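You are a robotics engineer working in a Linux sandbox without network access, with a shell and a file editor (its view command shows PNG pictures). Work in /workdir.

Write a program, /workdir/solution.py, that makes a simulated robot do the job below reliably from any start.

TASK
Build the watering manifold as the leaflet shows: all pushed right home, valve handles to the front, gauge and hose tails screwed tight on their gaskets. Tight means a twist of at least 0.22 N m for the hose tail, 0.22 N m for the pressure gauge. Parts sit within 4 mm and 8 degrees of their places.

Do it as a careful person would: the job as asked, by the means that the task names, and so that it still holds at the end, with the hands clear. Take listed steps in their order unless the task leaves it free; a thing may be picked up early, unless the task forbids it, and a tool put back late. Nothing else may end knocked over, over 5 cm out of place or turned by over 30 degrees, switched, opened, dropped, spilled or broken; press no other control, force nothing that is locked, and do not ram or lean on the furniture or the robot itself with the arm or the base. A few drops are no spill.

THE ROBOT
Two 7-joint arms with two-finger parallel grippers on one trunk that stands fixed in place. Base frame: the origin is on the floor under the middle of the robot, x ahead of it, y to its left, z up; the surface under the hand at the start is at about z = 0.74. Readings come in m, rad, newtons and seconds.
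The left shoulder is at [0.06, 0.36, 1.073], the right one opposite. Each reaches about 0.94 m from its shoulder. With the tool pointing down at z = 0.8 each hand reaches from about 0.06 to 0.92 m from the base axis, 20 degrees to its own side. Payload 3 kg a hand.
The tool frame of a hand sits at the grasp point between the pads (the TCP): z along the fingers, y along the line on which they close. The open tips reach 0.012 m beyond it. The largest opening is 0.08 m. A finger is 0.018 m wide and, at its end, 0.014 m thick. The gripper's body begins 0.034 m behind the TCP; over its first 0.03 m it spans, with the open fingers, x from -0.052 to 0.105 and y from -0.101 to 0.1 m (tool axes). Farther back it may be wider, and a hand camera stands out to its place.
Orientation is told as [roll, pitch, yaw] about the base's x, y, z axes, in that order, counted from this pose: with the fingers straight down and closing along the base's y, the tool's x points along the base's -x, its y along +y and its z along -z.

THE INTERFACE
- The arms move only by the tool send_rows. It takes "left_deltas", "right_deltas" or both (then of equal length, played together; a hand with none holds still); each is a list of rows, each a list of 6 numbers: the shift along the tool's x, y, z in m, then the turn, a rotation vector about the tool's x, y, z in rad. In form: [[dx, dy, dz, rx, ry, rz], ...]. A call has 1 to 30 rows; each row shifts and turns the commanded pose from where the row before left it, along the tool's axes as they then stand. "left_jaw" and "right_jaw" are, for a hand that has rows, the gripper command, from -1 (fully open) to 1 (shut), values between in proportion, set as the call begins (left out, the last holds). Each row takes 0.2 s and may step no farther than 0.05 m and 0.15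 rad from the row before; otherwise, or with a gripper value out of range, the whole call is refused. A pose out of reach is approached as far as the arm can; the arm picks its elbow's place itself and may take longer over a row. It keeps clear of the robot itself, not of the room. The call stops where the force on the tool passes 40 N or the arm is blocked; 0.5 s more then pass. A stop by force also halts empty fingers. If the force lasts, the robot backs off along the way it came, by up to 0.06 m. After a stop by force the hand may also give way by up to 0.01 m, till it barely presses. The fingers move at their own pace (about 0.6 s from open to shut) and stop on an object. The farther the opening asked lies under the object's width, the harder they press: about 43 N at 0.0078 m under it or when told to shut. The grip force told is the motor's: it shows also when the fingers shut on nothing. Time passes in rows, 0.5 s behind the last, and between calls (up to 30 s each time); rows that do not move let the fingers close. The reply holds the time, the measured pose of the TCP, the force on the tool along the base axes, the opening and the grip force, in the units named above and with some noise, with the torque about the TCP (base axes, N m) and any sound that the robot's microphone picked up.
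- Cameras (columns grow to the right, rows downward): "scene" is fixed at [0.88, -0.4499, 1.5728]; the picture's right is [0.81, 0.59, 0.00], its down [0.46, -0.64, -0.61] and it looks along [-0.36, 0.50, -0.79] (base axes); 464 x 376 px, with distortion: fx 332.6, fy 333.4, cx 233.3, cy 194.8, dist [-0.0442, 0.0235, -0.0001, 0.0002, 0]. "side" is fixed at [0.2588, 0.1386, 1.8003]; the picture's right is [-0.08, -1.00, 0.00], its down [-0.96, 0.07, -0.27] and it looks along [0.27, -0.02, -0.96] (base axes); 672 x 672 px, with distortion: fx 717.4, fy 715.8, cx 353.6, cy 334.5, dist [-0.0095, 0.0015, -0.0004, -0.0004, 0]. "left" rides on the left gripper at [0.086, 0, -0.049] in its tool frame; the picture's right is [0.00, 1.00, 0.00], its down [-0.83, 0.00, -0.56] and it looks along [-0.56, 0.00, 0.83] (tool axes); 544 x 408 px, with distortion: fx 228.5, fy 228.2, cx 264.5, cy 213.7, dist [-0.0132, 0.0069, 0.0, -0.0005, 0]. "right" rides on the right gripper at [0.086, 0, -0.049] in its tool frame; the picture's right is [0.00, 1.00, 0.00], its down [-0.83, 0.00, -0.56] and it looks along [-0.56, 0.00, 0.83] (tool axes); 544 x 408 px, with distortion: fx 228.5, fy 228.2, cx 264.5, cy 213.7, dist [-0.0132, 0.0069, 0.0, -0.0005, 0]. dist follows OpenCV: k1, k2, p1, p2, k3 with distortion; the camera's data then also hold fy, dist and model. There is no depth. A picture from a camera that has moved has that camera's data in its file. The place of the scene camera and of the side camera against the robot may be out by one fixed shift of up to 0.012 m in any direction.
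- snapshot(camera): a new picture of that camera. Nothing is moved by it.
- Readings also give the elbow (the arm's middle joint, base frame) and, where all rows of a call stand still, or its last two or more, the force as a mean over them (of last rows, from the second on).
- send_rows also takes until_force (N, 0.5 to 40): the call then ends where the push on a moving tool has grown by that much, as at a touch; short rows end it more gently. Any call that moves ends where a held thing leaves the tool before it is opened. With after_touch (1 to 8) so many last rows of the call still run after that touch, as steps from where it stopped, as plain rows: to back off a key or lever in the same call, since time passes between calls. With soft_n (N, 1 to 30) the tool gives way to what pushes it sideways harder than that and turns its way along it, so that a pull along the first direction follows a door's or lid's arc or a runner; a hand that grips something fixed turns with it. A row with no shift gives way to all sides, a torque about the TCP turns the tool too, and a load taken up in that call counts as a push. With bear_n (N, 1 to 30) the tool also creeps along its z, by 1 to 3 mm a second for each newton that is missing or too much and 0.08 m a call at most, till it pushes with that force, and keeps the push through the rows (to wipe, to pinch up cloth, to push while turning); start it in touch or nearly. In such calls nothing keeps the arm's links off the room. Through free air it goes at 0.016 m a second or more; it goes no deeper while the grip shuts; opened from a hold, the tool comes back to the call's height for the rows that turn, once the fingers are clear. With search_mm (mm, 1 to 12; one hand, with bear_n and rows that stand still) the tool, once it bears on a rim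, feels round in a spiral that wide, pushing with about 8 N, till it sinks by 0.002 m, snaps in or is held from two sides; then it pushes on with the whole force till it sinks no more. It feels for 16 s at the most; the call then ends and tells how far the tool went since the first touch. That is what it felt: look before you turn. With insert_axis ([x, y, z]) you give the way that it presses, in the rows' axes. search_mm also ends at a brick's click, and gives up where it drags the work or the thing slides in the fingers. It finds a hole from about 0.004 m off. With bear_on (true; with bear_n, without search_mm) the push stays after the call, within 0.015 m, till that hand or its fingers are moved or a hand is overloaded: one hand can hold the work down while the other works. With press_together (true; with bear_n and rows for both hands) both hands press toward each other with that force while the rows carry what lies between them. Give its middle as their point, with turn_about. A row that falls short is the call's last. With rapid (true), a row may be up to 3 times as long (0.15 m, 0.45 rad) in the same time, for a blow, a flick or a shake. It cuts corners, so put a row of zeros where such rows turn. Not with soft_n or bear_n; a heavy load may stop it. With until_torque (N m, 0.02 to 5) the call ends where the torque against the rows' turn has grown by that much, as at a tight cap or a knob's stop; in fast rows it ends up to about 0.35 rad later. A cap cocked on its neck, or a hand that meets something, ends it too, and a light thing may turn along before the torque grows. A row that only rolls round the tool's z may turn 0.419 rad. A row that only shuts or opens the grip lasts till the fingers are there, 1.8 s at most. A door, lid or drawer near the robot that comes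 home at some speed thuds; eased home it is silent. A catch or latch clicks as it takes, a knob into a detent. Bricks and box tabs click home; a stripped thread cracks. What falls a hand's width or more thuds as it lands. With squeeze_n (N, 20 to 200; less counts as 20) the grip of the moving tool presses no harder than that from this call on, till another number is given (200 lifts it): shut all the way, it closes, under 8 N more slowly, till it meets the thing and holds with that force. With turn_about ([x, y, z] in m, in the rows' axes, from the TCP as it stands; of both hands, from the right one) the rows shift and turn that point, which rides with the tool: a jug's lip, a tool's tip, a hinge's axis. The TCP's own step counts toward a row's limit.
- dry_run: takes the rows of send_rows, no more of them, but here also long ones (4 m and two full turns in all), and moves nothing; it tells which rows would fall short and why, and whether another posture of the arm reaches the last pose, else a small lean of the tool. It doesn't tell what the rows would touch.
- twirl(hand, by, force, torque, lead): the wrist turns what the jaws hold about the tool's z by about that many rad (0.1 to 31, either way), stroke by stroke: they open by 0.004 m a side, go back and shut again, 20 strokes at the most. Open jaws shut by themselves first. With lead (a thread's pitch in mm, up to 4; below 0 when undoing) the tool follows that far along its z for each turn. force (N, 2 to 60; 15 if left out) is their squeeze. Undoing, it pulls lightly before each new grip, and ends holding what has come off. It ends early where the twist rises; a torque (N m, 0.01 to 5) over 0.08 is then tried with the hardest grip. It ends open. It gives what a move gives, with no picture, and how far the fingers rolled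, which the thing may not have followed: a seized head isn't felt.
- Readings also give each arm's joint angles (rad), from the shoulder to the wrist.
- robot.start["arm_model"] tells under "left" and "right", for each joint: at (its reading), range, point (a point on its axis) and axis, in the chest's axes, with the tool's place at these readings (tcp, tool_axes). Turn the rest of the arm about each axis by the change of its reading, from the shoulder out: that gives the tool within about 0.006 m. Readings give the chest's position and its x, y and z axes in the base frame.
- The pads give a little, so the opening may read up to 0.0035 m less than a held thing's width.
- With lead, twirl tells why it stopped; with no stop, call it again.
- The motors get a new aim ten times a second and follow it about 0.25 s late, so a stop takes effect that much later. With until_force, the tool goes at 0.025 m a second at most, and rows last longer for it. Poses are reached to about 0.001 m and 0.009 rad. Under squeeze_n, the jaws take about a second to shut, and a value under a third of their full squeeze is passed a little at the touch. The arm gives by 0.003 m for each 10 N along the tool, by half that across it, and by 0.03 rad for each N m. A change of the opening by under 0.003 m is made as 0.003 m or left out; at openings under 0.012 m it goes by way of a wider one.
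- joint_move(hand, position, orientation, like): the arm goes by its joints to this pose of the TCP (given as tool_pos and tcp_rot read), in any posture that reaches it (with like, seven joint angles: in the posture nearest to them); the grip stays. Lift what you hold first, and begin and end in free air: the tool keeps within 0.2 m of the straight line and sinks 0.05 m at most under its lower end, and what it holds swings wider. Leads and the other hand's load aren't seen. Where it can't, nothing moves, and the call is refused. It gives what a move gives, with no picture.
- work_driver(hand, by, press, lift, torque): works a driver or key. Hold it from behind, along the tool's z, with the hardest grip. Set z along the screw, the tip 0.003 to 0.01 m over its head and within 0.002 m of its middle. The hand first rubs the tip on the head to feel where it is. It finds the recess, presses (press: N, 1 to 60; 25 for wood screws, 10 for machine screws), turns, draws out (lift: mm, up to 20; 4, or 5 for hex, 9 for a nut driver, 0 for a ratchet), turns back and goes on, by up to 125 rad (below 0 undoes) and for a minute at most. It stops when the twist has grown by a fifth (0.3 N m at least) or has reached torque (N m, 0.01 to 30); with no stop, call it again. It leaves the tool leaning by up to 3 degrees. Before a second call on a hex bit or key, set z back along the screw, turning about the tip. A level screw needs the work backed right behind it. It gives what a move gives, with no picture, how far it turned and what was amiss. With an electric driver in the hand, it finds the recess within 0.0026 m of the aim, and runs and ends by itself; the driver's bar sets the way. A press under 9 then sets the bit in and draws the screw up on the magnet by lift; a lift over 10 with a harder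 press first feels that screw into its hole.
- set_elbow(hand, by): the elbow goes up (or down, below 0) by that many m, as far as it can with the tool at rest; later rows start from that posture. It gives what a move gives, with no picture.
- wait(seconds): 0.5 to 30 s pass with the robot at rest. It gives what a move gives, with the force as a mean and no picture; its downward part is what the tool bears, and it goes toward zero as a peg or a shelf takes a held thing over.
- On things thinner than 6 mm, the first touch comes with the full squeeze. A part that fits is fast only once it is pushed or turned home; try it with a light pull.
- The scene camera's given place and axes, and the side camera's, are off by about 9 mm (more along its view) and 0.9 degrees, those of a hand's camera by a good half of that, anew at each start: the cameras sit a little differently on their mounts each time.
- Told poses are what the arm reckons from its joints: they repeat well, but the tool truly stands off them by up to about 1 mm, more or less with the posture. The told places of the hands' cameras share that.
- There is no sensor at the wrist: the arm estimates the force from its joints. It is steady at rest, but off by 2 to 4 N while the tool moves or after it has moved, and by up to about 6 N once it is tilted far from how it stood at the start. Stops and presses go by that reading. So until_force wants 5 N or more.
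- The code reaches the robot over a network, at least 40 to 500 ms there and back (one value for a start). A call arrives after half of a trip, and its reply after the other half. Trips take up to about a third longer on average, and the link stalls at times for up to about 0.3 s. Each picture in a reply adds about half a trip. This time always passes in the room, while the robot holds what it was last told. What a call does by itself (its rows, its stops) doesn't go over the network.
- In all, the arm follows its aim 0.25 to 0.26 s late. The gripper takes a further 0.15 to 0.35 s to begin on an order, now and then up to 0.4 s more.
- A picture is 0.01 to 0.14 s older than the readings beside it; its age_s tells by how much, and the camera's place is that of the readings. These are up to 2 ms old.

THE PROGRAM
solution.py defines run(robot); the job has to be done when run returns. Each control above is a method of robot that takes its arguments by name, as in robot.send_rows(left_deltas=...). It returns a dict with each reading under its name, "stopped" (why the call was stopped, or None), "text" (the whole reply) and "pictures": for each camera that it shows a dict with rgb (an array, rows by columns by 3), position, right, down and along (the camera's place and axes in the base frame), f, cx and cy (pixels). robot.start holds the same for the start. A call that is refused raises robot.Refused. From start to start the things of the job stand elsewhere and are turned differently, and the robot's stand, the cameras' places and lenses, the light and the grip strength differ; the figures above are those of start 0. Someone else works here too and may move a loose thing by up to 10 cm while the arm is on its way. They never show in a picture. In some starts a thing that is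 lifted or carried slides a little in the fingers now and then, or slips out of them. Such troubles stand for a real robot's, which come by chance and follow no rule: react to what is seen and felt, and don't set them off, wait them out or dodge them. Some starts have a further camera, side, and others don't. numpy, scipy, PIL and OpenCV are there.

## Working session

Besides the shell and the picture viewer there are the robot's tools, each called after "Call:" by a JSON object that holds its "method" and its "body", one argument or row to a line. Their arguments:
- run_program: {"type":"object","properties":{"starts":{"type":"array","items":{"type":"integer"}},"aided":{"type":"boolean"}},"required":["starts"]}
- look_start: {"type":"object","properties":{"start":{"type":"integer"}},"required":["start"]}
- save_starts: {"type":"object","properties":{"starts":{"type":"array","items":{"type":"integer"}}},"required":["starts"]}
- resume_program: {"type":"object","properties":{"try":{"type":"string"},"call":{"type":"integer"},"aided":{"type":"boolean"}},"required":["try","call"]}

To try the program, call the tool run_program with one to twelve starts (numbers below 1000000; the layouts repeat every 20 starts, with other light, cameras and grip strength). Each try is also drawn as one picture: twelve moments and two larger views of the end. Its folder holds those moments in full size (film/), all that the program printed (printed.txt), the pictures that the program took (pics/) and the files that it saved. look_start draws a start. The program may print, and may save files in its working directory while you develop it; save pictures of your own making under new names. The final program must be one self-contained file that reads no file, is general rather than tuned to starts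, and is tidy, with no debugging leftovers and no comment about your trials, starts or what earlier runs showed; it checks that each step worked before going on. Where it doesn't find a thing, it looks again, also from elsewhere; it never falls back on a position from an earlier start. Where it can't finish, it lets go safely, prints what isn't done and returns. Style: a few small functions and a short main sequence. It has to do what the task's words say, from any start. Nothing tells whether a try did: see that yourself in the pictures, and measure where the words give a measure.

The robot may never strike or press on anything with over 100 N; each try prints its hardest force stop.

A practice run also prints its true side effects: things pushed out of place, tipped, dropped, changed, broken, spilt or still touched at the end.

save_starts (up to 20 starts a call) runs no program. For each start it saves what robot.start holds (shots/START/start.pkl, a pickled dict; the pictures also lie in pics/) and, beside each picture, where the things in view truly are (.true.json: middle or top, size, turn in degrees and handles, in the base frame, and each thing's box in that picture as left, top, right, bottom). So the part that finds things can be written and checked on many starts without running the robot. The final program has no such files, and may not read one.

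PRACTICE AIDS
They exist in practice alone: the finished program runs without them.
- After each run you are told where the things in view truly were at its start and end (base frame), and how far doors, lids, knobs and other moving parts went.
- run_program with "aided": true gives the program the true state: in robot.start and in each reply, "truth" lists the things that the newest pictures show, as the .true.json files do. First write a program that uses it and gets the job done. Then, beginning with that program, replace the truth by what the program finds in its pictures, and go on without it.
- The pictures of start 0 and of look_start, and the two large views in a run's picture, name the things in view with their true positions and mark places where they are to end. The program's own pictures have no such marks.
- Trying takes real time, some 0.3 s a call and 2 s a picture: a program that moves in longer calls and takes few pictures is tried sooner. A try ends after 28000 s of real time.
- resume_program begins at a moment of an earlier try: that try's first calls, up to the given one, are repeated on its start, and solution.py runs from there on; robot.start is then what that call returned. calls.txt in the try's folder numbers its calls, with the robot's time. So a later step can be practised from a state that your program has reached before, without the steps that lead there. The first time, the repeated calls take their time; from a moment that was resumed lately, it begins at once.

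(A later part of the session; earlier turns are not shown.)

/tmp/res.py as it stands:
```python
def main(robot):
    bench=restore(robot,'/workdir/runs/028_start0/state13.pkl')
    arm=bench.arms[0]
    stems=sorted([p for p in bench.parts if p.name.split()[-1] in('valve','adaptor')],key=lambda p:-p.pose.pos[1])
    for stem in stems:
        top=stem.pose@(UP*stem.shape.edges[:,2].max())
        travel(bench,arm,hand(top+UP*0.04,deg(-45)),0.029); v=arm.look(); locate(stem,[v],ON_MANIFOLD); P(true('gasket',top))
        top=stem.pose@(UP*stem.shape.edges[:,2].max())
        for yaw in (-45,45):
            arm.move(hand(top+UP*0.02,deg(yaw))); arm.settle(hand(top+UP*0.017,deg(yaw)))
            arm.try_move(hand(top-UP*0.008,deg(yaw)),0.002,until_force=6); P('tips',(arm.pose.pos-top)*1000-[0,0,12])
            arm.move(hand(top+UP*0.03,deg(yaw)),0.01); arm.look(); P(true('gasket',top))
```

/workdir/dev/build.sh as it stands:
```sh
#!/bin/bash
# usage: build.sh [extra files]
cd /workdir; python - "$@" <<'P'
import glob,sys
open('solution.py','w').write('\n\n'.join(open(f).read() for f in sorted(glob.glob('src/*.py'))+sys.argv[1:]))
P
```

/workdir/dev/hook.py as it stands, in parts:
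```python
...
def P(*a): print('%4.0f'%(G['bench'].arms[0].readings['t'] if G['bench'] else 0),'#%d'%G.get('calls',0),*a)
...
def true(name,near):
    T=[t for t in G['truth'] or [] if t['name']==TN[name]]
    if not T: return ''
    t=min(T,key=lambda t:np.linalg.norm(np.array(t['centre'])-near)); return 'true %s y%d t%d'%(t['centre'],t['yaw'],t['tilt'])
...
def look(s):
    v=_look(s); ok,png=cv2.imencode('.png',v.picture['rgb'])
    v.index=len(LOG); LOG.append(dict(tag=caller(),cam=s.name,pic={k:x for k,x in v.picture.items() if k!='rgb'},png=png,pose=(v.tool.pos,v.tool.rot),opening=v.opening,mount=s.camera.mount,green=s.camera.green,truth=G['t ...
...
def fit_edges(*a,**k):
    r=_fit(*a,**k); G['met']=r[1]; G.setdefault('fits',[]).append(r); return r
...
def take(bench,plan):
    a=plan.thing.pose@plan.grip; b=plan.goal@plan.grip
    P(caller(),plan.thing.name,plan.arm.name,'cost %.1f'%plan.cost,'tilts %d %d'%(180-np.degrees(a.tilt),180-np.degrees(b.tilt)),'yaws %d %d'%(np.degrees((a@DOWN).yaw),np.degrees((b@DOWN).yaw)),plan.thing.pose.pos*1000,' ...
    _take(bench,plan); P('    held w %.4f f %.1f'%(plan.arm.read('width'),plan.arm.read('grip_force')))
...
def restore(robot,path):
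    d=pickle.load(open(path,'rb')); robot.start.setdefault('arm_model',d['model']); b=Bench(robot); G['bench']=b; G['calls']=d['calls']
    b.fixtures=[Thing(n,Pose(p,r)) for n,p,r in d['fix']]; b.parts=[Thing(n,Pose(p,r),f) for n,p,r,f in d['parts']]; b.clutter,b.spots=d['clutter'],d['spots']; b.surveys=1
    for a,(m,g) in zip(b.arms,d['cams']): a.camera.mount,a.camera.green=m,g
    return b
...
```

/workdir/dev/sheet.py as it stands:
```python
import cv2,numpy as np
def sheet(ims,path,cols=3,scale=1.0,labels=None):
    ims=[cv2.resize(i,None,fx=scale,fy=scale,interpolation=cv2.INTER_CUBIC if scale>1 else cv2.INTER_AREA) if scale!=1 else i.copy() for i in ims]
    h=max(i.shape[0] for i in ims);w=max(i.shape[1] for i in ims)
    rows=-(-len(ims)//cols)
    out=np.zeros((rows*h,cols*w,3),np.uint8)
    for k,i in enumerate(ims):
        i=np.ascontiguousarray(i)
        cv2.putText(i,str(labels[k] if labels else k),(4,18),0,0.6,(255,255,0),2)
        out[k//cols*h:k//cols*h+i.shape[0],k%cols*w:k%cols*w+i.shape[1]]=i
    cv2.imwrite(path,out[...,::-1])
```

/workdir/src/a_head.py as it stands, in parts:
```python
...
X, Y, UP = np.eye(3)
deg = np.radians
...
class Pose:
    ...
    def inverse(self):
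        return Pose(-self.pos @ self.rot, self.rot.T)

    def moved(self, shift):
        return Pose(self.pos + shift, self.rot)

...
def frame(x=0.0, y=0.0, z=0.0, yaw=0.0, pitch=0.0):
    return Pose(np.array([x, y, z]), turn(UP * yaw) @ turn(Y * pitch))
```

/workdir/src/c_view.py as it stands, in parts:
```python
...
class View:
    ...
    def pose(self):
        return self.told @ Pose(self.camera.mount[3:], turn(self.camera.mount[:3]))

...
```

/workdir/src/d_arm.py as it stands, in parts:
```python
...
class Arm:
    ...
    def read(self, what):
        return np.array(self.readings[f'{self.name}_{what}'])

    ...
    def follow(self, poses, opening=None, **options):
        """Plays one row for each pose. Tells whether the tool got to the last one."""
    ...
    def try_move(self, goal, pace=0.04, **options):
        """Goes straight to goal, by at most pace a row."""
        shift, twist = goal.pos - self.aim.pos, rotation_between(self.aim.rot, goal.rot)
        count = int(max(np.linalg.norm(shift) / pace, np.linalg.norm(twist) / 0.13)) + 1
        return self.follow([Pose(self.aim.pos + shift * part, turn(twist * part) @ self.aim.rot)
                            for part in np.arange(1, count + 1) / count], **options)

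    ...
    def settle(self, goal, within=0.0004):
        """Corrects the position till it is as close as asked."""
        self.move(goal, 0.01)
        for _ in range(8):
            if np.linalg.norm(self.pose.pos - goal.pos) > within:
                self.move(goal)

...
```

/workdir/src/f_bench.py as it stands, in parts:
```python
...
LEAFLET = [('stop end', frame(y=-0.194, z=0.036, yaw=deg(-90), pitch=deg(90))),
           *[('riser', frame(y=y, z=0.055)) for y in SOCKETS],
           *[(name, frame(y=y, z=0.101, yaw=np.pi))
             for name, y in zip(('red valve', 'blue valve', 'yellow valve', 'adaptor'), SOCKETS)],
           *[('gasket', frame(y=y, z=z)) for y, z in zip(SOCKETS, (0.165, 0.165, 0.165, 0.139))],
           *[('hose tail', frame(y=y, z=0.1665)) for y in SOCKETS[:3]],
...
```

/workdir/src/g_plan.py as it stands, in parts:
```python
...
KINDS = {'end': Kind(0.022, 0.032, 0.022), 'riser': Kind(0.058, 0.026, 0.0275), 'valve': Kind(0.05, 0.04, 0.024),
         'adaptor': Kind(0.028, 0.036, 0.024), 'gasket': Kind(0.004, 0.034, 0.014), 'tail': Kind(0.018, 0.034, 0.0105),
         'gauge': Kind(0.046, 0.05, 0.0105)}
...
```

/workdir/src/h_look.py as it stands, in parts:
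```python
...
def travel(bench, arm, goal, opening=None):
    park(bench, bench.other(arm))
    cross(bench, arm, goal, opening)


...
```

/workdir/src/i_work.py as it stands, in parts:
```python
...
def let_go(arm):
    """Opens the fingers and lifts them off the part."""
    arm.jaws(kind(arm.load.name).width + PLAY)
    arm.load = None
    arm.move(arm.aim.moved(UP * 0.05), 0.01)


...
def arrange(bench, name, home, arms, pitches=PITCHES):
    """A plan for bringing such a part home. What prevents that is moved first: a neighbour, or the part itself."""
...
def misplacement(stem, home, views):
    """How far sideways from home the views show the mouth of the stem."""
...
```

```bash
cd /workdir; cat src/i_work.py src/j_main.py dev/hook.py dev/resume.sh
```

```text
# ---------------------------------------------------------------- handling the parts

ON_TABLE = (0.004, 0.004, 0, 0, 0, 0.3)  # how far off a part's pose may be, by shift and turn
ON_MANIFOLD = (0.0015, 0.0015, 0.0005, 0.03, 0.03, 0.15)


def take(bench, plan):
    """Goes to a part, looks at it from close by and grips it."""
    arm, thing, width = plan.arm, plan.thing, kind(plan.thing.name).width
    travel(bench, arm, (thing.pose @ plan.grip).moved(UP * 0.06), width + PLAY)
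    view = arm.look()
    check_unmoved(bench, view)
    locate(thing, [view], ON_TABLE)
    arm.move((thing.pose @ plan.grip).moved(UP * 0.045))
    arm.move(thing.pose @ plan.grip, 0.005, until_force=10)
    if thing.name == 'gasket':
        pinch(arm, thing.pose @ plan.grip)
    elif not -0.005 < arm.jaws(0) - width < 0.004:
        raise Trouble(f'the fingers did not close on the {thing.name}')
    arm.load, plan.grip = thing, thing.pose.inverse() @ arm.pose
    arm.move(arm.aim.moved(UP * 0.02), 0.005)


def pinch(arm, pose):
    """Holds a rubber ring so lightly that it stays round. The jaws close in steps; a turn makes up for that."""
    def force(width, yaw):
        arm.move(pose @ frame(yaw=yaw), opening=0.04)
        arm.jaws(width)
        return arm.read('grip_force')

    arm.settle(pose)
    for width in np.arange(0.0346, 0.031, -0.0004):
        touch = force(width, 0)
        if touch > 0.7:
            break
    if not 0.7 < touch < 2.3 and not any(0.7 < force(width + wider, yaw) < 2.3
                                         for wider in (0.0004, 0) for yaw in deg(np.arange(2, 16, 2))):
        raise Trouble('the gasket could not be held lightly')


def let_go(arm):
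    """Opens the fingers and lifts them off the part."""
    arm.jaws(kind(arm.load.name).width + PLAY)
    arm.load = None
    arm.move(arm.aim.moved(UP * 0.05), 0.01)


def put_down(bench, plan):
    """Sets the held part on the table."""
    arm, thing = plan.arm, plan.thing
    travel(bench, arm, (plan.goal @ plan.grip).moved(UP * 0.03))
    arm.try_move(plan.goal @ plan.grip, 0.005, until_force=8)
    let_go(arm)
    thing.pose = frame(*plan.goal.pos[:2], TABLE, plan.goal.yaw) if plan.goal.tilt < 0.7 else plan.goal


def shift_aside(bench, things, busy=()):
    """Moves the first of those things that can be moved to a free spot."""
    for thing in things:
        plan = plan_aside(bench, thing, busy)
        if plan:
            take(bench, plan)
            return put_down(bench, plan)
    raise Trouble(f'the {things[0].name} cannot be shifted')


def arrange(bench, name, home, arms, pitches=PITCHES):
    """A plan for bringing such a part home. What prevents that is moved first: a neighbour, or the part itself."""
    goals = [home] if 'valve' in name else [home @ spin for spin in SPINS]
    for _ in range(7):
        things = bench.loose(name)
        if not things:
            raise Trouble(f'no {name} is in sight')
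        plan = best_plan(bench, arms, [thing for thing in things if len(pitches) > 1 or thing.pose.tilt < 0.3], goals, pitches)
        in_the_way = blockers(bench, plan.poses(), kind(name).width + PLAY, but=plan.thing) if plan else []
        if plan and not in_the_way:
            return plan
        shift_aside(bench, in_the_way + things, plan.poses() if plan else ())
    raise Trouble(f'there is no way to bring the {name} to its place')


def present(bench, plan, stem):
    """Holds the part just before the stem that takes it. Returns the pose that the tool has when the part is home."""
    arm, depth, way = plan.arm, kind(plan.thing.name).depth, plan.goal.axis
    travel(bench, arm, (plan.goal @ plan.grip).moved(way * (depth + 0.025)))
    view = arm.look()
    plan.grip = grip_seen(view, plan.thing, plan.grip)
    plan.goal = plan.goal.moved(misplacement(stem, plan.goal, [view]))
    seat = plan.goal @ plan.grip
    arm.settle(seat.moved(way * (depth + 0.003)))
    return seat


def misplacement(stem, home, views):
    """How far sideways from home the views show the mouth of the stem."""
    mouth, spread = home @ (UP * 0.01), ON_MANIFOLD
    if stem.name == 'manifold':
        stem, spread, own = replace(stem), (0.0015, 0.0015, 0.0005, 0, 0, 0), stem.pose.inverse() @ mouth
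    else:
        own = UP * (mouth - stem.pose.pos)[2]
    locate(stem, views, spread)
    shift = stem.pose @ own - mouth
    return shift - home.axis * (shift @ home.axis)


def feel_in(arm, seat, way, slack, force):
    """Slides the part on; if it is stopped more than slack from its seat, it feels round for the opening."""
    arm.try_move(seat.moved(way * 0.002), 0.004, until_force=7)
    if (arm.pose.pos - seat.pos) @ way > slack:
        arm.follow([arm.aim] * 2, bear_n=force, search_mm=5, insert_axis=(-way @ arm.aim.rot).tolist())


def confirm(arm, thing, home):
    """Looks whether the part sits in its place, and if so counts it as fitted."""
    thing.pose = home
    locate(thing, [arm.look()], ON_MANIFOLD)
    if np.linalg.norm(thing.pose.pos - home.pos) > 0.004:
        raise Trouble(f'the {thing.name} is not in its place')
    thing.fitted = True


def push_on(bench, name, home, stem):
    """Fits a part that is pushed home."""
    plan = arrange(bench, name, home, bench.arms)
    arm, way = plan.arm, home.axis
    take(bench, plan)
    for _ in range(2):
        seat = present(bench, plan, stem)
        feel_in(arm, seat, way, 0.008, 20)
        arm.try_move(seat.moved(-way * 0.02), 0.002, until_force=25)
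        if (arm.pose.pos - seat.pos) @ way < 0.004:
            let_go(arm)
            return confirm(arm, plan.thing, plan.goal)
        arm.move(arm.aim.moved(way * 0.03), 0.005)
    raise Trouble(f'the {name} does not go home')


def lay_gasket(bench, name, home, stem):
    """Drops a gasket over the spigot and strokes it down with the fingertips."""
    plan = arrange(bench, name, home, bench.arms, deg([0, -10, 10]))
    arm = plan.arm
    take(bench, plan)
    seat = present(bench, plan, stem)
    arm.try_move(seat.moved(UP * 0.008), 0.002)
    let_go(arm)
    confirm(arm, plan.thing, plan.goal)


def choose_twirlers(bench, stem, nut):
    """The arms that may twirl the nut because the other one can hold the stem; parts in its way are moved."""
    for _ in range(4):
        for arm in bench.arms:
            park(bench, arm)
        ways = [hold_path(bench, arm, stem, nut) for arm in bench.arms]
        twirlers = [bench.other(arm) for arm, (cost, _) in zip(bench.arms, ways) if cost < SHIFT_COST]
        _, path = min(ways, key=lambda way: way[0])
        if twirlers:
            return twirlers
        if path:
            shift_aside(bench, blockers(bench, path, holding_width(stem)), path)
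    raise Trouble(f'no hand can hold the {stem.name}')


def screw_on(bench, name, home, stem):
    """Fits a part with a nut: one hand twirls it tight while the other keeps the stem from turning along."""
    twirlers = choose_twirlers(bench, stem, Thing(name, home))
    plan = arrange(bench, name, home, twirlers, PITCHES[:1])
    arm, holder = plan.arm, bench.other(plan.arm)
    take(bench, plan)
    feel_in(arm, present(bench, plan, stem), UP, 0.0095, 8)
    cost, path = hold_path(bench, holder, stem, Thing(name, plan.goal))
    if cost > SHIFT_COST:
        raise Trouble(f'the {holder.name} hand cannot get at the {stem.name}')
    for pose, pace in zip(path, (0.04, 0.03, 0.02, 0.02, 0.01, 0.01)):
        holder.move(pose, pace, opening=holding_width(stem))
    holder.jaws(0)
    for _ in range(6):
        stopped = arm.call('twirl', hand=arm.name, by=9.5, force=20, torque=0.3, lead=1.8)
        if stopped:
            break
    holder.jaws(holding_width(stem))
    for pose in reversed(path[:-1]):
        holder.move(pose, 0.02)
    let_go(arm)
    if 'rose to the torque' not in (stopped or ''):
        raise Trouble(f'the {name} did not get tight')
    confirm(arm, plan.thing, plan.goal)
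# ---------------------------------------------------------------- the job

def recover(bench):
    """Empties and lifts both hands, and looks the table over again."""
    for arm in bench.arms:
        arm.load = None
        arm.jaws(min(arm.read('width') + PLAY, OPEN))
        arm.try_move(arm.aim.raised(1.0))
    survey(bench)


def fit(bench, name, place):
    """Fits one part, with further attempts if one fails."""
    home = bench.fixtures[0].pose @ place
    stems = [part for part in bench.parts if part.fitted and part.name != 'gasket'
             and np.linalg.norm((part.pose.pos - home.pos)[:2]) < 0.02]
    stem = max(stems, key=lambda part: part.pose.pos[2], default=bench.fixtures[0])
    work = {'gasket': lay_gasket, 'hose tail': screw_on, 'gauge': screw_on}.get(name, push_on)
    for attempt in range(3):
        try:
            return work(bench, name, home, stem)
        except Trouble as trouble:
            print(f'{name}: {trouble}')
            recover(bench)
    raise Trouble(f'the {name} could not be fitted')


def run(robot):
    bench = Bench(robot)
    try:
        survey(bench)
        for name, place in LEAFLET:
            fit(bench, name, place)
    except Trouble as trouble:
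        print(f'not done: {trouble}')
    for arm in bench.arms:
        park(bench, arm)
import pickle,sys,time,traceback
np.set_printoptions(precision=1,suppress=True,linewidth=220)
LOG=[]; G={'truth':None,'bench':None,'verbose':True}
def P(*a): print('%4.0f'%(G['bench'].arms[0].readings['t'] if G['bench'] else 0),'#%d'%G.get('calls',0),*a)
def caller(n=2): return sys._getframe(n).f_code.co_name
def rv(r): return np.degrees(Rotation.from_matrix(r).as_rotvec())
TN={'riser':'white riser','red valve':'red outlet valve','blue valve':'blue outlet valve','yellow valve':'yellow outlet valve','adaptor':'threaded adaptor','stop end':'grey stop end','hose tail':'hose tail','gasket':'black gasket','gauge':'pressure gauge'}
def true(name,near):
    T=[t for t in G['truth'] or [] if t['name']==TN[name]]
    if not T: return ''
    t=min(T,key=lambda t:np.linalg.norm(np.array(t['centre'])-near)); return 'true %s y%d t%d'%(t['centre'],t['yaw'],t['tilt'])
def short(t): return 'UNTIL' if 'changed by as much as was asked' in t else t.replace('; the commanded pose is now the measured one','')[:150]
class Spy:
    def __init__(s,r): s.r=r; s.start=r.start; s.Refused=r.Refused
    def __getattr__(s,n):
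        def f(**k):
            r=getattr(s.r,n)(**k); G['calls']=G.get('calls',0)+1
            if n=='snapshot': G['truth']=r.get('truth')
            elif n!='dry_run' and (r.get('stopped') or n!='send_rows' or 'search_mm' in k or r.get('sound') or 'microphone' in r['text'] or 'heard' in r['text']):
                h=k.get('hand') or ('left' if 'left_deltas' in k else 'right')
                P('   ',n,h,np.array(r[h+'_tool_pos'])*1000,'F',r[h+'_wrist_force'],'w',r[h+'_width'],short(r.get('stopped') or ''),{a:b for a,b in r.items() if not a.startswith(('left_','right_','chest','text','truth','pictures','stopped','stops so','left joints','right joints')) and a!='t'} or '')
            return r
        return f
_look=Arm.look
def look(s):
    v=_look(s); ok,png=cv2.imencode('.png',v.picture['rgb'])
    v.index=len(LOG); LOG.append(dict(tag=caller(),cam=s.name,pic={k:x for k,x in v.picture.items() if k!='rgb'},png=png,pose=(v.tool.pos,v.tool.rot),opening=v.opening,mount=s.camera.mount,green=s.camera.green,truth=G['truth'],fits=[])); return v
Arm.look=look
_fit=fit_edges
def fit_edges(*a,**k):
    r=_fit(*a,**k); G['met']=r[1]; G.setdefault('fits',[]).append(r); return r
_locate=locate
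def locate(thing,views,spread):
    p=thing.pose; who=caller()
    try: _locate(thing,views,spread)
    finally:
        q=thing.pose; LOG[views[0].index]['fits'].append((thing.name,q.pos,q.rot))
        P('  v%d'%views[0].index,who,thing.name,'met %.2f'%G['met'],q.pos*1000,'d',(q.pos-p.pos)*1000,rv(q.rot@p.rot.T),true(thing.name,thing.middle))
_gs=grip_seen
def grip_seen(view,thing,grip):
    g=grip; G['fits']=[]
    try: g=_gs(view,thing,grip); return g
    finally:
        q=view.tool@g.inverse(); p=view.tool@grip.inverse(); LOG[view.index]['fits'].append((thing.name,q.pos,q.rot))
        P('  v%d'%view.index,'held',thing.name,*['%s %.2f'%(v*[1000,1000,57,57],m) for v,m in G['fits']],q.pos*1000,'USED' if np.abs(q.pos-p.pos).max()>1e-6 else '',true(thing.name,q.pos))
_take=take
def take(bench,plan):
    a=plan.thing.pose@plan.grip; b=plan.goal@plan.grip
    P(caller(),plan.thing.name,plan.arm.name,'cost %.1f'%plan.cost,'tilts %d %d'%(180-np.degrees(a.tilt),180-np.degrees(b.tilt)),'yaws %d %d'%(np.degrees((a@DOWN).yaw),np.degrees((b@DOWN).yaw)),plan.thing.pose.pos*1000,'->',plan.goal.pos*1000)
    _take(bench,plan); P('    held w %.4f f %.1f'%(plan.arm.read('width'),plan.arm.read('grip_force')))
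_cal=calibrate
def calibrate(arm,views,things):
    m=_cal(arm,views,things); P('cal',arm.name,len(views),'met %.2f'%m,arm.camera.mount*1000,things[0].pose.pos*1000); return m
_survey=survey
def survey(bench):
    G['bench']=bench; _survey(bench); P('survey',len(bench.parts),[p.name for p in bench.loose() if p.pose.tilt>0.3])
_fit1=fit
def fit(bench,name,place):
    pickle.dump(state(bench),open('state%02d.pkl'%sum(p.fitted for p in bench.parts),'wb')); P('STEP',sum(p.fitted for p in bench.parts),name)
    _fit1(bench,name,place)
def state(b):
    return dict(calls=G['calls'],fix=[(t.name,t.pose.pos,t.pose.rot) for t in b.fixtures],parts=[(t.name,t.pose.pos,t.pose.rot,t.fitted) for t in b.parts],clutter=b.clutter,spots=b.spots,cams=[(a.camera.mount,a.camera.green) for a in b.arms],model=b.arms[0].readings['arm_model'])
def restore(robot,path):
    d=pickle.load(open(path,'rb')); robot.start.setdefault('arm_model',d['model']); b=Bench(robot); G['bench']=b; G['calls']=d['calls']
    b.fixtures=[Thing(n,Pose(p,r)) for n,p,r in d['fix']]; b.parts=[Thing(n,Pose(p,r),f) for n,p,r,f in d['parts']]; b.clutter,b.spots=d['clutter'],d['spots']; b.surveys=1
    for a,(m,g) in zip(b.arms,d['cams']): a.camera.mount,a.camera.green=m,g
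    return b
main=run
def run(robot):
    t0=time.time()
    try: main(Spy(robot))
    except Exception: print(traceback.format_exc())
    finally: pickle.dump(LOG,open('log.pkl','wb')); P('END real %.0f'%(time.time()-t0))
#!/bin/bash
# usage: resume.sh run_dir step [last]
cd /workdir; python - "$@" <<'P'
import sys,pickle
d,k=sys.argv[1],int(sys.argv[2]); last=int(sys.argv[3]) if len(sys.argv)>3 else 17
s=pickle.load(open(f'{d}/state{k:02d}.pkl','rb')); print('resume at call',s['calls'])
open('/tmp/res.py','w').write(f'''
def main(robot):
    bench=restore(robot,'/workdir/{d}/state{k:02d}.pkl')
    for name,place in LEAFLET[{k}:{last}]: fit(bench,name,place)
    pickle.dump(state(bench),open('state{last:02d}.pkl','wb'))
''')
P
dev/build.sh dev/hook.py /tmp/res.py
```

```bash
cd /workdir; ls dev; ls runs | tr '\n' ' '; grep -n -A9 "STEP 9\|STEP 10\|STEP 11\|STEP 12" runs/028_start0/printed.txt | cut -c1-230 | head -50; cat dev/lib.py
```

```text
base0.py
base1.py
build.sh
cal
cal0.py
collect.py
collect2.py
geo.py
geo0.pkl
hand0.pkl
hold1.py
hook.py
lib.py
meas.py
meas2.py
mount0.pkl
paint.pkl
par.sh
pics.sh
pr.sh
res3.py
resume.sh
ring2.py
ring3.py
ring4.py
ring5.py
ringtest.py
sheet.py
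stat1.py
stat2.py
t_cal.py
t_det.py
t_map.py
t_paint.py
t_plan.py
t_plan2.py
tw1.py
tw2.py
002_start4 003_start0 004_start0 005_start0 006_start0 007_start0 008_start0 009_start0 010_start0 011_start0 012_start13 013_start13 014_start13 015_start0 015_start4 016_start4 017_start0 018_start0 019_start0 020_start0 021_start0 022_start0 022_start1 022_start2 022_start3 022_start4 022_start5 022_start6 022_start7 022_start8 022_start9 023_start0 023_start1 023_start2 023_start3 023_start4 023_start5 023_start6 023_start7 023_start8 023_start9 024_start10 024_start11 024_start12 024_start13 024_start14 024_start15 024_start16 024_start17 024_start18 024_start19 025_start0 026_start0 027_start0 028_start0 029_start0 9: 379 #248 STEP 9 gasket
10- 379 #248 lay_gasket gasket left cost 1.9 tilts 0 0 yaws -34 -15 [506.5  50.6 760.7] -> [618.8 241.6 905. ]
11- 392 #252   v3 take gasket met 0.88 [507.5  50.  760.7] d [ 1.  -0.6  0. ] [0. 0. 0.] true [0.507, 0.051, 0.761] y-94 t0
12- 419 #271     held w 0.0338 f 0.9
13- 424 #275   v4 held gasket [ 1.8 -0.7 -1.6  0. ] 0.67 [ 4.9 -2.9 -0.6  0. ] 0.69 [618.3 241.5 943.2]  true [0.617, 0.242, 0.943] y-77 t0
14- 424 #275   v4 misplacement red valve met 0.63 [618.  242.8 841.7] d [0.2 0.6 0.1] [-0.  -0.3 -0. ] true [0.607, 0.243, 0.879] y-91 t0
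15- 429 #280   v5 confirm gasket met 0.39 [616.8 242.7 905.1] d [-1.   0.   0.1] [ 0.5 -0.1 -0. ] true [0.618, 0.243, 0.914] y-79 t17
16: 429 #280 STEP 10 gasket
17- 429 #280 lay_gasket gasket left cost 1.9 tilts 0 0 yaws -4 -15 [516.7 180.2 760.7] -> [618.4 146.6 905. ]
18- 435 #283   v6 take gasket met 0.88 [516.6 180.  760.7] d [-0.1 -0.2  0. ] [0. 0. 0.] true [0.516, 0.181, 0.761] y-94 t0
19- 460 #299     held w 0.0338 f 0.5
20- 464 #303   v7 held gasket [ 2.  -1.8 -0.6  0. ] 0.70 [ 3.2 -2.6  0.1  0. ] 0.67 [618.4 146.2 943.9]  true [0.619, 0.146, 0.944] y-106 t0
21- 464 #303   v7 misplacement blue valve met 0.65 [618.1 147.1 841.7] d [ 0.2  0.2 -0.1] [0.3 0.2 0.1] true [0.607, 0.148, 0.879] y-91 t0
22- 471 #309   v8 confirm gasket met 0.50 [618.  146.7 905.8] d [-0.  -0.2  0.8] [-0.8 -1.9  0. ] true [0.618, 0.147, 0.905] y-106 t0
23: 471 #309 STEP 11 gasket
24- 471 #309 lay_gasket gasket right cost 2.1 tilts 0 0 yaws 25 44 [501.4 -14.2 760.7] -> [618.   51.6 905. ]
25- 482 #313   v9 take gasket met 0.97 [502.3 -13.2 760.7] d [0.9 1.1 0. ] [0. 0. 0.] true [0.502, -0.014, 0.761] y-94 t0
26- 525 #344     held w 0.0344 f 0.9
27- 530 #348   v10 held gasket [-5.   3.4 -3.9  0. ] 0.61 [-7.   4.9 -5.3  0. ] 0.62 [622.5  54.6 941. ] USED true [0.617, 0.052, 0.944] y-83 t0
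28- 530 #348   v10 misplacement yellow valve met 0.58 [618.4  53.7 840.3] d [-0.2  0.2 -0.3] [ 0.1  0.4 -1.1] true [0.607, 0.053, 0.879] y-91 t0
29- 536 #354   v11 confirm gasket met 0.49 [619.2  54.9 904.9] d [-0.1  0.9 -0.1] [-0.9  1.4 -0. ] true [0.617, 0.053, 0.913] y-94 t30
30: 536 #354 STEP 12 gasket
31- 536 #354 lay_gasket gasket right cost 1.7 tilts 0 0 yaws -4 59 [511.6 115.4 760.7] -> [617.6 -43.4 879. ]
32- 540 #357   v12 take gasket met 0.97 [512.  116.9 760.7] d [0.4 1.5 0. ] [0. 0. 0.] true [0.511, 0.116, 0.761] y-94 t0
33- 579 #384     send_rows right [511.8 117.4 764.6] F [1.2, 1.9, -0.7] w 0.0335 stopped in row 1 (right hand): the held thing left the tool 
34- 587 #389     held w 0.0338 f 1.5
35- 592 #393   v13 held gasket [-2.1  1.8 -2.5  0. ] 0.57 [-2.6  2.2 -2.8  0. ] 0.58 [617.  -42.2 918.3]  true [0.617, -0.042, 0.917] y-32 t0
36- 592 #393   v13 misplacement adaptor met 0.66 [618.7 -40.9 840.7] d [-0.1  0.3  0.2] [ 0.1 -0.1  0. ] true [0.618, -0.042, 0.866] y-60 t0
37- 604 #406   v14 confirm gasket met 0.46 [618.1 -41.8 879.3] d [-0.5 -1.1  0.3] [ 0.4 -0.4  0. ] true [0.618, -0.043, 0.879] y-31 t0
38- 604 #406 STEP 13 hose tail
39- 609 #419 screw_on hose tail left cost 0.5 tilts 0 0 yaws -45 -30 [392.3  44.9 740. ] -> [618.8 241.6 906.5]
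import glob,pickle,sys,time
sys.path.insert(0,'/workdir/dev')
from sheet import sheet
for f in sorted(glob.glob('/workdir/src/*.py')): exec(compile(open(f).read(),f,'exec'))
np.set_printoptions(precision=4,suppress=True,linewidth=220)
CAMT=Pose(np.array([0.086,0,-0.049]),np.array([[0,1,0],[-0.829,0,-0.559],[-0.559,0,0.829]]).T)
def mkview(l,cams,opening=0.08):
    v=View(l['pic'],cams[l['cam']],None,l.get('opening',l.get('read',{}).get(l['cam']+'_width',opening))); v.tool=v.told@CAMT.inverse(); v.tag=l['tag']; v.cam=l['cam']; return v
def overlay(v,items,k=4,half=70,centre=None):
    c=v.project(items[0][1]@items[0][0].inside.mean(0)) if centre is None else centre; c=np.round(c).astype(int); hx,hy=half if isinstance(half,tuple) else (half,half)
    M=np.array([[k,0,-(c[0]-hx)*k],[0,k,-(c[1]-hy)*k]],float); im=cv2.warpAffine(v.picture['rgb'],M,(2*hx*k,2*hy*k),flags=cv2.INTER_CUBIC)
    im=np.clip(im*(130/max(np.percentile(im,80),1)),0,255).astype(np.uint8)
    for sh,pose in items:
        P,_=sh.contour(pose.inverse()@v.pose.pos); P=pose@P; P=P[v.shows(P)]
        for u in (v.project(P)-c+[hx,hy])*k: cv2.circle(im,(int(round(u[0])),int(round(u[1]))),1,(255,0,255),-1)
    return im
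NAMES={'white riser':'riser','red outlet valve':'red valve','blue outlet valve':'blue valve','yellow outlet valve':'yellow valve','threaded adaptor':'adaptor','grey stop end':'stop end','hose tail':'hose tail','black gasket':'gasket','pressure gauge':'gauge'}
def load(k):
    d=pickle.load(open(glob.glob(f'/workdir/runs/02[34]_start{k}/log.pkl')[0],'rb')); cams={'left':Camera(),'right':Camera()}; V=[]
    for l in d['log']:
        v=View(l['pic'],cams[l['cam']],Pose(*l['pose']),l['opening']); v.tag=l['tag']; v.cam=l['cam']; V.append(v)
    return V,cams,d['truth']
def loadcal(k):
    V,cams,T=load(k); c=pickle.load(open(f'/workdir/dev/cal/{k}.pkl','rb'))
    for n in cams: cams[n].mount=c['mount'][n]; cams[n].green=c['green'][n]
    return V,cams,T,Thing('manifold',Pose(*c['M'])),Thing('peg strip',Pose(*c['S']))
def truth_things(T):
    out=[]
    for t in T:
        if t['name'] not in NAMES or 'gasket' in t['name'] or t['tilt']>20: continue
        n=NAMES[t['name']]; c=t['centre']; p=frame(c[0],c[1],TABLE,deg(t['yaw']-90))
        if 'valve' in n: p=p.moved(-0.0105*p.rot[:,0])
        out.append(Thing(n,p))
    return out
def first_hit(shape,eye,pts):
    d=unit(pts-eye); r=np.linalg.norm(pts-eye,axis=1); s=np.arange(-0.07,0.002,0.001)
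    P=pts[:,None]+d[:,None]*s[:,None]; D=np.array([p.distance(P) for p in shape.pieces]); hit=(D.min(0)<=0).argmax(1)
    return D[:,np.arange(len(pts)),hit].argmin(0)
def edge_stats(samples,reach=2.5):
    """samples: (view, shape, pose). Prints for each circle/side of the model how far the picture's edge lies off, in mm."""
    from collections import defaultdict
    D=defaultdict(list)
    for v,sh,pose in samples:
        P,Dr=sh.contour(pose.inverse()@v.pose.pos); ok=v.shows(pose@P); P,Dr=P[ok],Dr[ok]
        if len(P)<5: continue
        f,n,w=v.edges_near(pose@P,Dr@pose.rot.T,reach); u=v.project(pose@P); miss=((f-u)*n).sum(1)
        pc=np.argmin([np.abs(p.distance(P))+1*(np.min(np.linalg.norm(p.edges()[None,:,:3]-P[:,None],axis=-1),1)>1e-6) for p in sh.pieces],0)
        for j in set(pc):
            m=pc==j; p=sh.pieces[j]
            if isinstance(p,Slab):
                er=np.where(np.abs(Dr[m][:,:1])>0.5,np.sign(P[m][:,1:2])*Y,np.sign(P[m][:,:1])*X); ez=np.tile(UP,(m.sum(),1)); keys=[('slab','end' if abs(d[0])>0.5 else 'side%+d'%np.sign(q[0])) for d,q in zip(Dr[m],P[m])]
            else:
                L=p.place.inverse()@P[m]; er=unit(L*[1,1,0])@p.place.rot.T; ez=np.tile(p.place.axis,(m.sum(),1)); side=np.abs(Dr[m]@p.place.axis)>0.1
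                keys=[(p.colour,'side' if s else 'ring',round(np.hypot(*l[:2])*1000,1 if not s else 0),round(l[2]*1000,1) if not s else round(l[2]*1000/(6 if sh is not SHAPES['manifold'] else 40))*(6 if sh is not SHAPES['manifold'] else 40)) for l,s in zip(L,side)]
            J=[((v.project(pose@(P[m]+e*0.001))-u[m])*n[m]).sum(1) for e in(er,ez)]
            for k,a,b,c,d in zip(keys,J[0],J[1],miss[m],w[m]): D[k].append((a,b,c,d))
    for k in sorted(D,key=lambda k:(k[0],k[-1],k[1])):
        a=np.array(D[k]); w=a[:,3].copy(); x=np.zeros(2); A=a[:,:2] if k[1] == 'ring' or k[0]=='slab' else a[:,:2]*[1,0]
        for _ in range(6):
            ww=w/(1+((A@x-a[:,2])/0.7)**2); x=np.linalg.solve(A.T@(A*ww[:,None])+0.5*np.eye(2),A.T@(ww*a[:,2]))
        print('  %-40s n %5d strength %.2f hit %.2f  dr %+.2f dz %+.2f'%(' '.join(map(str,k)),len(a),w.mean(),np.mean(w*(np.abs(A@x-a[:,2])<0.8)),*x))
def loaddet(k): return [Thing(n,Pose(p,r)) for n,p,r in pickle.load(open(f'/workdir/dev/cal/det{k}.pkl','rb'))]
```

```bash
cd /workdir; cut -c1-260 runs/029_start0/printed.txt | head -40
```

```text
 612 #409   v0 main red valve met 0.60 [618.  242.4 841.8] d [-0.1 -0.3  0.1] [-0.2  0.2 -0.1] true [0.607, 0.243, 0.879] y-91 t0
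 612 #409 true [0.618, 0.243, 0.914] y-79 t17
 615 #414     send_rows left [618.7 242.2 930.5] F [0.8, 0.6, 0.7] w 0.0288 UNTIL 
 617 #414 tips [ 0.7 -0.4  0.7]
 618 #416 true [0.618, 0.243, 0.913] y-79 t17
 623 #420     send_rows left [617.7 242.7 919.1] F [-0.1, 1.4, 1.0] w 0.0288 UNTIL 
 626 #420 tips [ -0.3   0.1 -10.7]
 627 #422 true [0.618, 0.242, 0.905] y-78 t0
 630 #424   v3 main blue valve met 0.55 [618.  146.5 841.4] d [-0.2 -0.6 -0.3] [-0.4  0.2 -0.7] true [0.607, 0.148, 0.879] y-91 t0
 630 #424 true [0.618, 0.147, 0.905] y-106 t0
 637 #434     send_rows left [618.1 146.6 919.1] F [0.7, -0.2, 1.5] w 0.0288 UNTIL 
 640 #434 tips [ -0.1  -0.2 -10.3]
 641 #436 true [0.618, 0.147, 0.905] y-106 t0
 645 #439     send_rows left [618.  146.6 919. ] F [0.7, -0.2, 1.4] w 0.0288 UNTIL 
 648 #439 tips [ -0.2  -0.2 -10.4]
 649 #441 true [0.618, 0.147, 0.905] y-106 t0
 653 #443   v6 main yellow valve met 0.51 [618.3  52.1 841.4] d [-0.1 -1.5  1.1] [ 0.2 -0.6 -0.8] true [0.607, 0.053, 0.879] y-91 t0
 653 #443 true [0.617, 0.053, 0.913] y-94 t30
 654 #446     send_rows left [619.3  51.9 927.5] F [-0.9, -0.5, 0.2] w 0.0295 UNTIL 
 656 #446 tips [ 1.  -0.3 -1.9]
 657 #448 true [0.615, 0.052, 0.933] y-89 t28
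 662 #452     send_rows left [619.   52.6 919.2] F [0.2, -1.8, 0.7] w 0.0288 UNTIL 
 664 #452 tips [  0.7   0.4 -10.2]
 666 #454 true [0.618, 0.053, 0.905] y8 t0
 671 #458   v9 main adaptor met 0.66 [618.2 -42.7 841.2] d [-0.4 -1.8  0.5] [0.2 0.2 0. ] true [0.618, -0.042, 0.866] y-60 t0
 671 #458 true [0.618, -0.043, 0.879] y-31 t0
 679 #469     send_rows left [618.7 -42.3 893.2] F [0.5, 1.6, 1.1] w 0.0288 UNTIL 
 681 #469 tips [  0.3   0.4 -10. ]
 682 #471 true [0.618, -0.043, 0.879] y-31 t0
 692 #482     send_rows left [618.2 -42.3 893.3] F [-0.2, -0.2, 1.5] w 0.0288 UNTIL 
 695 #482 tips [-0.2  0.4 -9.9]
 696 #484 true [0.618, -0.043, 0.879] y-31 t0
 696 #484 END real 54
```

```bash
cd /workdir; tail -n 28 dev/ring5.py | cut -c1-220; ls -la dev/ring*.py; for r in 017 018 019 020 021; do echo == $r; head -c 700 runs/${r}_start0/printed.txt; done
```

```text
def run(robot):
    L=Arm(robot,'left');A=Arm(robot,'right'); Arm.last=robot.wait(seconds=0.5)
    A.go(A.p+UP*0.05); A.go([0.45,-0.3,1.05],rot(0))
    c=np.array([0.512,0.116,0.765]); R=rot(np.radians(-4))
    def ser(w,n=5):
        t0=Arm.last['t']; L.jaw(w); o=[]; dt=Arm.last['t']-t0; st=Arm.last['stopped']
        for i in range(n):
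            o.append('%.1f/%.1f'%(Arm.last['left_width']*1000,Arm.last['left_grip_force'])); Arm.last=robot.wait(seconds=0.5)
        print('%.2f'%(w*1000),'dt %.1f'%dt,' '.join(o),'STOP' if st else '')
        L.jaw(0.040)
    L.go([0.5,c[1],1.0],R,jaw=0.044)
    for w in (0.0336,0.0335,0.0334,0.0333,0.0332): ser(w)
    L.go(c+UP*0.02,R); L.go(c,R,step=0.006); L.go(c,R)
    for w in (0.034,0.0338,0.0336,0.0335,0.0334,0.0333,0.0332,0.0331,0.033,0.0332,0.0334,0.0336,0.0338,0.034,0.032,0.032,0.0331,0.0331,0.032,0.0336,0.0336,0.032,0.034,0.031,0.0325,0.0325,0.0,0.0336,0.0336): ser(w)
    print(Arm.last['text'])
-rw-r--r-- 1 agent agent 2085 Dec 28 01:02 dev/ring2.py
-rw-r--r-- 1 agent agent 1794 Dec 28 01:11 dev/ring3.py
-rw-r--r-- 1 agent agent 1651 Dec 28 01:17 dev/ring4.py
-rw-r--r-- 1 agent agent  956 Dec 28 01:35 dev/ring5.py
-rw-r--r-- 1 agent agent 1150 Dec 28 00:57 dev/ringtest.py
== 017
0 lift 7 0.0 0.1 [  0.  -1. -19.]
0 lift 7 0.0 0.1 [  1.  -0. -19.]
0 lift 7 0.2 0.1 [  0.  -0. -19.]
0 lift 7 0.1 0.2 [  1.   1. -19.]
0 lift 7 0.0 0.0 [  2.  -0. -20.]
 before [0.6181 0.2423 0.9287] ([0.517, 0.181, 0.761], -94.0, 0) 0.0
 in [0.6182 0.2422 0.917 ] ([0.517, 0.181, 0.761], -94.0, 0) 0.2 [1.3, 0.7, 0.3] None
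 on ([0.517, 0.181, 0.761], -94.0, 0)
1 lift 7 0.0 0.0 [ -1.   1. -19.]
1 lift 7 0.1 0.1 [ -1.   1. -19.]
1 lift 7 0.0 0.1 [  1.   1. -19.]
1 lift 7 0.1 0.2 [  0.   1. -19.]
1 lift 7 0.1 0.1 [  1.   1. -18.]
 before [0.6181 0.1474 0.9285] ([0.517, 0.182, 0.761], -94.0, 0) 0.0
 in [0.6179 0.1473 0.9166] ([0.517, 0.182, 0.761], -94.0, 0) 0.0 [-0.1, 0.4, 0.5] None
 on ([0.517== 018
[(32.0, 7.3), (33.11, 40.4), (33.11, 3.8), (33.58, 0.3), (33.42, 0.6), (33.31, 3.5), (33.73, 0.4), (33.58, 0.5)]
0 lift 7 0.2 0.1 [  1.  -0. -19.]
[(32.0, 7.5), (33.15, 40.5), (33.15, 3.6), (33.58, 0.3), (33.42, 0.0), (33.2, 3.5), (33.62, 0.5), (33.49, 0.6)]
0 lift 7 0.1 0.2 [ -0.   0. -19.]
[(32.0, 7.7), (33.18, 41.0), (33.18, 3.0), (33.51, 0.5), (33.38, 0.1), (33.18, 3.8), (33.65, 0.7), (33.56, 0.3)]
0 lift 7 0.1 0.2 [  0.   1. -19.]
 before [0.6179 0.2424 0.9289] ([0.516, 0.182, 0.761], -94.0, 0) 0.0
 in [0.6186 0.2424 0.916 ] ([0.516, 0.182, 0.761], -94.0, 0) 0.0 [0.4, 0.4, 0.7] None
 on ([0.516, 0.182, 0.761], -94.0, 0)
[(32.0, 7.1), (33.07, 40.3), (33.07, 3.8), (33.55, 0.4), (33.4, 0.1== 019
33.60 dt 1.7 33.8/0.0 33.8/0.1 33.8/0.0 33.8/0.0 33.8/0.1 
33.50 dt 1.0 33.8/0.1 33.8/0.0 33.8/0.1 33.8/0.1 33.8/0.1 
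33.40 dt 0.9 33.8/0.1 33.8/0.1 33.8/0.0 33.8/0.1 33.8/0.0 
33.30 dt 0.9 32.9/0.0 32.9/0.2 32.9/0.1 32.9/0.0 32.9/0.0 
33.20 dt 1.2 32.9/0.0 32.9/0.0 32.9/0.1 32.9/0.1 32.9/0.1 
34.00 dt 1.2 33.8/0.0 33.8/0.1 33.8/0.1 33.8/0.1 33.8/0.1 
33.80 dt 0.9 33.8/0.1 33.8/0.0 33.8/0.1 33.8/0.0 33.8/0.1 
33.60 dt 1.2 33.8/0.0 33.8/0.1 33.8/0.1 33.8/0.1 33.8/0.0 
33.50 dt 0.9 33.8/0.1 33.8/0.1 33.8/0.0 33.8/0.1 33.8/0.0 
33.40 dt 1.2 33.8/0.0 33.8/0.1 33.8/0.1 33.8/0.0 33.8/0.0 
33.30 dt 1.3 33.8/3.6 33.8/3.7 33.8/2.9 33.8/3.7 33.8/3.5 
33.20 dt 1.0 32.9/41.3 32.9/39.8 32.9/39.8 32.9/40.== 020
tail t 679.1 p [0.3928 0.0448 0.7558] rot [-0.002, 0.002, -0.003] F [1.1, 0.5, 0.1] T [-0.13, 0.33, -0.02] w 0.0347 42.9  
pre t 692.4 p [0.5383 0.0529 0.8912] rot [0.009, -1.079, -0.007] F [-1.5, 2.3, -0.7] T [-0.17, -0.08, -0.25] w 0.035 0.1  
hold t 695.2 p [0.5812 0.0527 0.8671] rot [-0.007, -1.084, 0.009] F [-2.4, 1.8, 0.4] T [-0.26, -0.04, -0.13] w 0.0105 43.4  
    tail [0.618, 0.052, 0.942] y-66 t0 | yellow [0.61, 0.053, 0.881] y-90 t4 | gasket [0.624, 0.053, 0.906] y-89 t4 | riser [0.619, 0.053, 0.83] y-30 t2
GO [0.618  0.0525 0.925 ] t 696.8 p [0.6181 0.0524 0.9332] rot [0.003, 0.002, -0.005] F [0.2, -0.1, -0.2] T [0.05, 0.33, -0.06] w 0.0347 42.7 stopped in row 5 (right hand): the== 021
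tail t 679.1 p [0.3928 0.0448 0.7558] rot [-0.002, 0.002, -0.003] F [1.1, 0.5, 0.1] T [-0.13, 0.33, -0.02] w 0.0347 42.9  
pre t 692.2 p [0.532  0.0526 0.8946] rot [0.009, -1.079, -0.003] F [-1.7, 2.6, -0.3] T [-0.22, -0.04, -0.25] w 0.035 0.1  
    tail [0.618, 0.052, 0.942] y-66 t0 | yellow [0.608, 0.052, 0.879] y-90 t0 | gasket [0.619, 0.053, 0.905] y-89 t0 | riser [0.618, 0.052, 0.83] y-30 t0
GO [0.618  0.0525 0.925 ] t 695.9 p [0.6184 0.0523 0.9303] rot [-0.002, 0.0, -0.005] F [0.4, 1.5, -0.1] T [-0.02, 0.29, -0.16] w 0.0347 42.6 stopped in row 7 (right hand): the force on the tool changed by as much as was asked; the commanded pose now lies on the row's line, as far along as the tool g
```

```bash
cd /workdir; cat > /tmp/exp.py <<'E'
def lay(bench,name,home,stem,h,err,zig):
    KINDS['gasket'].height=h
    plan = arrange(bench, name, home, bench.arms, deg([0, -10, 10]))
    arm = plan.arm
    take(bench, plan)
    travel(bench, arm, (plan.goal @ plan.grip).moved(UP * 0.039))
    view = arm.look()
    P('force',arm.read('grip_force'),true('gasket',plan.goal.pos+UP*0.04),'nominal',(arm.pose@plan.grip.inverse()).pos*1000)
    v,m=fit_edges([view],[plan.thing.shape],lambda v:[view.tool@frame(v[0],0,0,pitch=v[1])@plan.grip.inverse()],np.zeros(2),np.array([0.002,0.1]))
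    P('x fit',v*[1000,57],m)
    plan.goal = plan.goal.moved(misplacement(stem, plan.goal, [view]))
    seat = (plan.goal @ plan.grip)@frame(err)
    arm.settle(seat.moved(UP*0.017))
    low=0.012-h-0.001
    if zig: arm.follow([seat.moved(UP*z)@frame(zig*(1,1,-1,-1)[k%4]) for k,z in enumerate(np.linspace(0.015,0.008,16))])
    arm.try_move(seat.moved(UP * low), 0.002)
    arm.look(); P('in',arm.read('grip_force'),true('gasket',plan.goal.pos))
    let_go(arm)
    arm.look(); P('ON',true('gasket',plan.goal.pos))
    plan.thing.pose=home; plan.thing.fitted=True
def main(robot):
    bench=restore(robot,'/workdir/runs/028_start0/state09.pkl')
    for (name,place),(h,err,zig) in zip(LEAFLET[9:13],EXP):
        home = bench.fixtures[0].pose @ place
        stem=max([p for p in bench.parts if p.fitted and np.linalg.norm((p.pose.pos-home.pos)[:2])<0.02],key=lambda p:p.pose.pos[2])
        P('=====',h,err,zig)
        try: lay(bench,name,home,stem,h,err,zig)
        except Trouble as t: P(t)
EXP=[(0.009,0,0),(0.009,0.0015,0),(0.0105,-0.0015,0),(0.009,0.0015,0.0018)]
E
dev/build.sh dev/hook.py /tmp/exp.py
```

```text
(no output)
```

Call:
{"method": "resume_program", "body": {
  "try": "runs/028_start0",
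  "call": 248,
  "aided": true
}}

```text
start 0: the program ran to its end; ended at 532 s after 119 calls; force stops 0; side effects: mf ring on the floor; picture: runs/030_start0/film.png
truly, at the start (base frame, m): white riser middle [0.524, 0.283, 0.775], turned 79.0 degrees; red outlet valve middle [0.756, 0.37, 0.778], turned -83.0 degrees; black gasket middle [0.516, 0.181, 0.761], turned -94.0 degrees; white riser middle [0.669, 0.391, 0.775], turned -35.0 degrees; blue outlet valve middle [0.533, 0.436, 0.778], turned -83.0 degrees; black gasket middle [0.512, 0.116, 0.761], turned -94.0 degrees; white riser middle [0.672, 0.279, 0.775], turned 74.0 degrees; yellow outlet valve middle [0.404, 0.283, 0.778], turned -81.0 degrees; black gasket middle [0.507, 0.051, 0.761], turned -94.0 degrees; white riser middle [0.492, 0.377, 0.775], turned -22.0 degrees; threaded adaptor middle [0.702, -0.305, 0.765], turned -90.0 degrees; black gasket middle [0.502, -0.014, 0.761], turned -94.0 degrees; grey stop end middle [0.461, -0.094, 0.754], turned 76.0 degrees; hose tail middle [0.392, 0.045, 0.761], turned -66.0 degrees; hose tail middle [0.528, -0.115, 0.761], turned -66.0 degrees; hose tail middle [0.396, -0.062, 0.761], turned -96.0 degrees
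truly, at the end (base frame, m): white riser middle [0.618, 0.053, 0.83], turned 77.0 degrees; red outlet valve middle [0.607, 0.243, 0.879], turned -91.0 degrees; black gasket middle [0.618, 0.242, 0.911], turned -123.0 degrees; white riser middle [0.618, 0.242, 0.83], turned -65.0 degrees; blue outlet valve middle [0.607, 0.148, 0.879], turned -91.0 degrees; black gasket middle [0.511, 0.116, 0.761], turned -95.0 degrees; white riser middle [0.618, -0.043, 0.83], turned 62.0 degrees; yellow outlet valve middle [0.607, 0.053, 0.879], turned -91.0 degrees; black gasket middle [0.833, 0.074, 0.002], turned 80.0 degrees; white riser middle [0.618, 0.147, 0.83], turned -52.0 degrees; threaded adaptor middle [0.618, -0.043, 0.866], turned -8.0 degrees; black gasket middle [0.501, -0.011, 0.762], turned -99.0 degrees; grey stop end middle [0.618, -0.108, 0.776], turned 0.0 degrees; hose tail middle [0.392, 0.045, 0.761], turned -66.0 degrees; hose tail middle [0.528, -0.115, 0.761], turned -66.0 degrees; hose tail middle [0.42, -0.282, 0.761], turned -141.0 degrees
 379 #248 ===== 0.009 0 0
 379 #248 lay gasket left cost 0.9 tilts 0 0 yaws -4 -30 [516.7 180.2 760.7] -> [618.8 241.6 905. ]
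 390 #252   v0 take gasket met 0.86 [517.5 180.2 760.7] d [ 0.8 -0.   0. ] [0. 0. 0.] true [0.516, 0.181, 0.761] y-94 t0
 409 #268     held w 0.0338 f 0.2
 414 #272 force 0.5 true [0.618, 0.242, 0.944] y-122 t0 nominal [619.2 241.3 943.6]
 414 #272 x fit [ 1.  -2.5] 0.6792453
 414 #272   v1 misplacement red valve met 0.59 [617.6 242.4 841.9] d [-0.2  0.2  0.2] [-0.1 -0.1  0.5] true [0.607, 0.243, 0.879] y-91 t0
 420 #278 in 0.9 true [0.618, 0.242, 0.911] y-122 t17
 422 #281 ON true [0.618, 0.242, 0.911] y-123 t16
 422 #281 ===== 0.009 0.0015 0
 422 #281 lay gasket right cost 0.9 tilts 0 0 yaws 25 14 [501.4 -14.2 760.7] -> [618.4 146.6 905. ]
 433 #285   v4 take gasket met 0.98 [502.3 -12.9 760.7] d [0.9 1.3 0. ] [0. 0. 0.] true [0.502, -0.014, 0.761] y-94 t0
 490 #332 the gasket could not be held lightly
 490 #332 ===== 0.0105 -0.0015 0
 490 #332 lay gasket right cost 1.1 tilts 0 0 yaws 55 44 [506.5  50.6 760.7] -> [618.   51.6 905. ]
 490 #333     send_rows right [502.6 -12.8 824.1] F [-0.8, 1.2, -1.7] w 0.0329 stopped in row 2 (right hand): the held thing left the tool 
 492 #333 the right hand did not get there: stopped in row 2 (right hand): the held thing left the tool; the commanded pose is now the measured one
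 492 #333 ===== 0.009 0.0015 0.0018
 492 #333 lay gasket right cost 0.8 tilts 0 0 yaws 55 59 [506.5  50.6 760.7] -> [617.6 -43.4 879. ]
 496 #337   v5 take gasket met 0.91 [506.5  52.3 760.7] d [-0.1  1.7  0. ] [0. 0. 0.] true [0.506, 0.051, 0.761] y-94 t0
 515 #352     held w 0.0338 f 1.1
 520 #356 force 0.1 true [0.617, -0.043, 0.887] y-89 t29 nominal [617.4 -43.5 917.8]
 520 #356 x fit [-0.8  0.3] 0.17999093
 520 #356   v6 misplacement adaptor met 0.59 [618.8 -41.  841.1] d [0.  0.2 0.6] [ 0.3 -0.5  0. ] true [0.618, -0.042, 0.866] y-60 t0
 524 #362     send_rows right [618.8 -40.4 895. ] F [1.7, 0.3, -1.5] w 0.0338  {'heard': 'thud, thud, thud'}
 529 #364 in 0.0 true [0.501, -0.011, 0.762] y-99 t6
 532 #367 ON true [0.501, -0.011, 0.762] y-99 t6
 532 #367 END real 111
```

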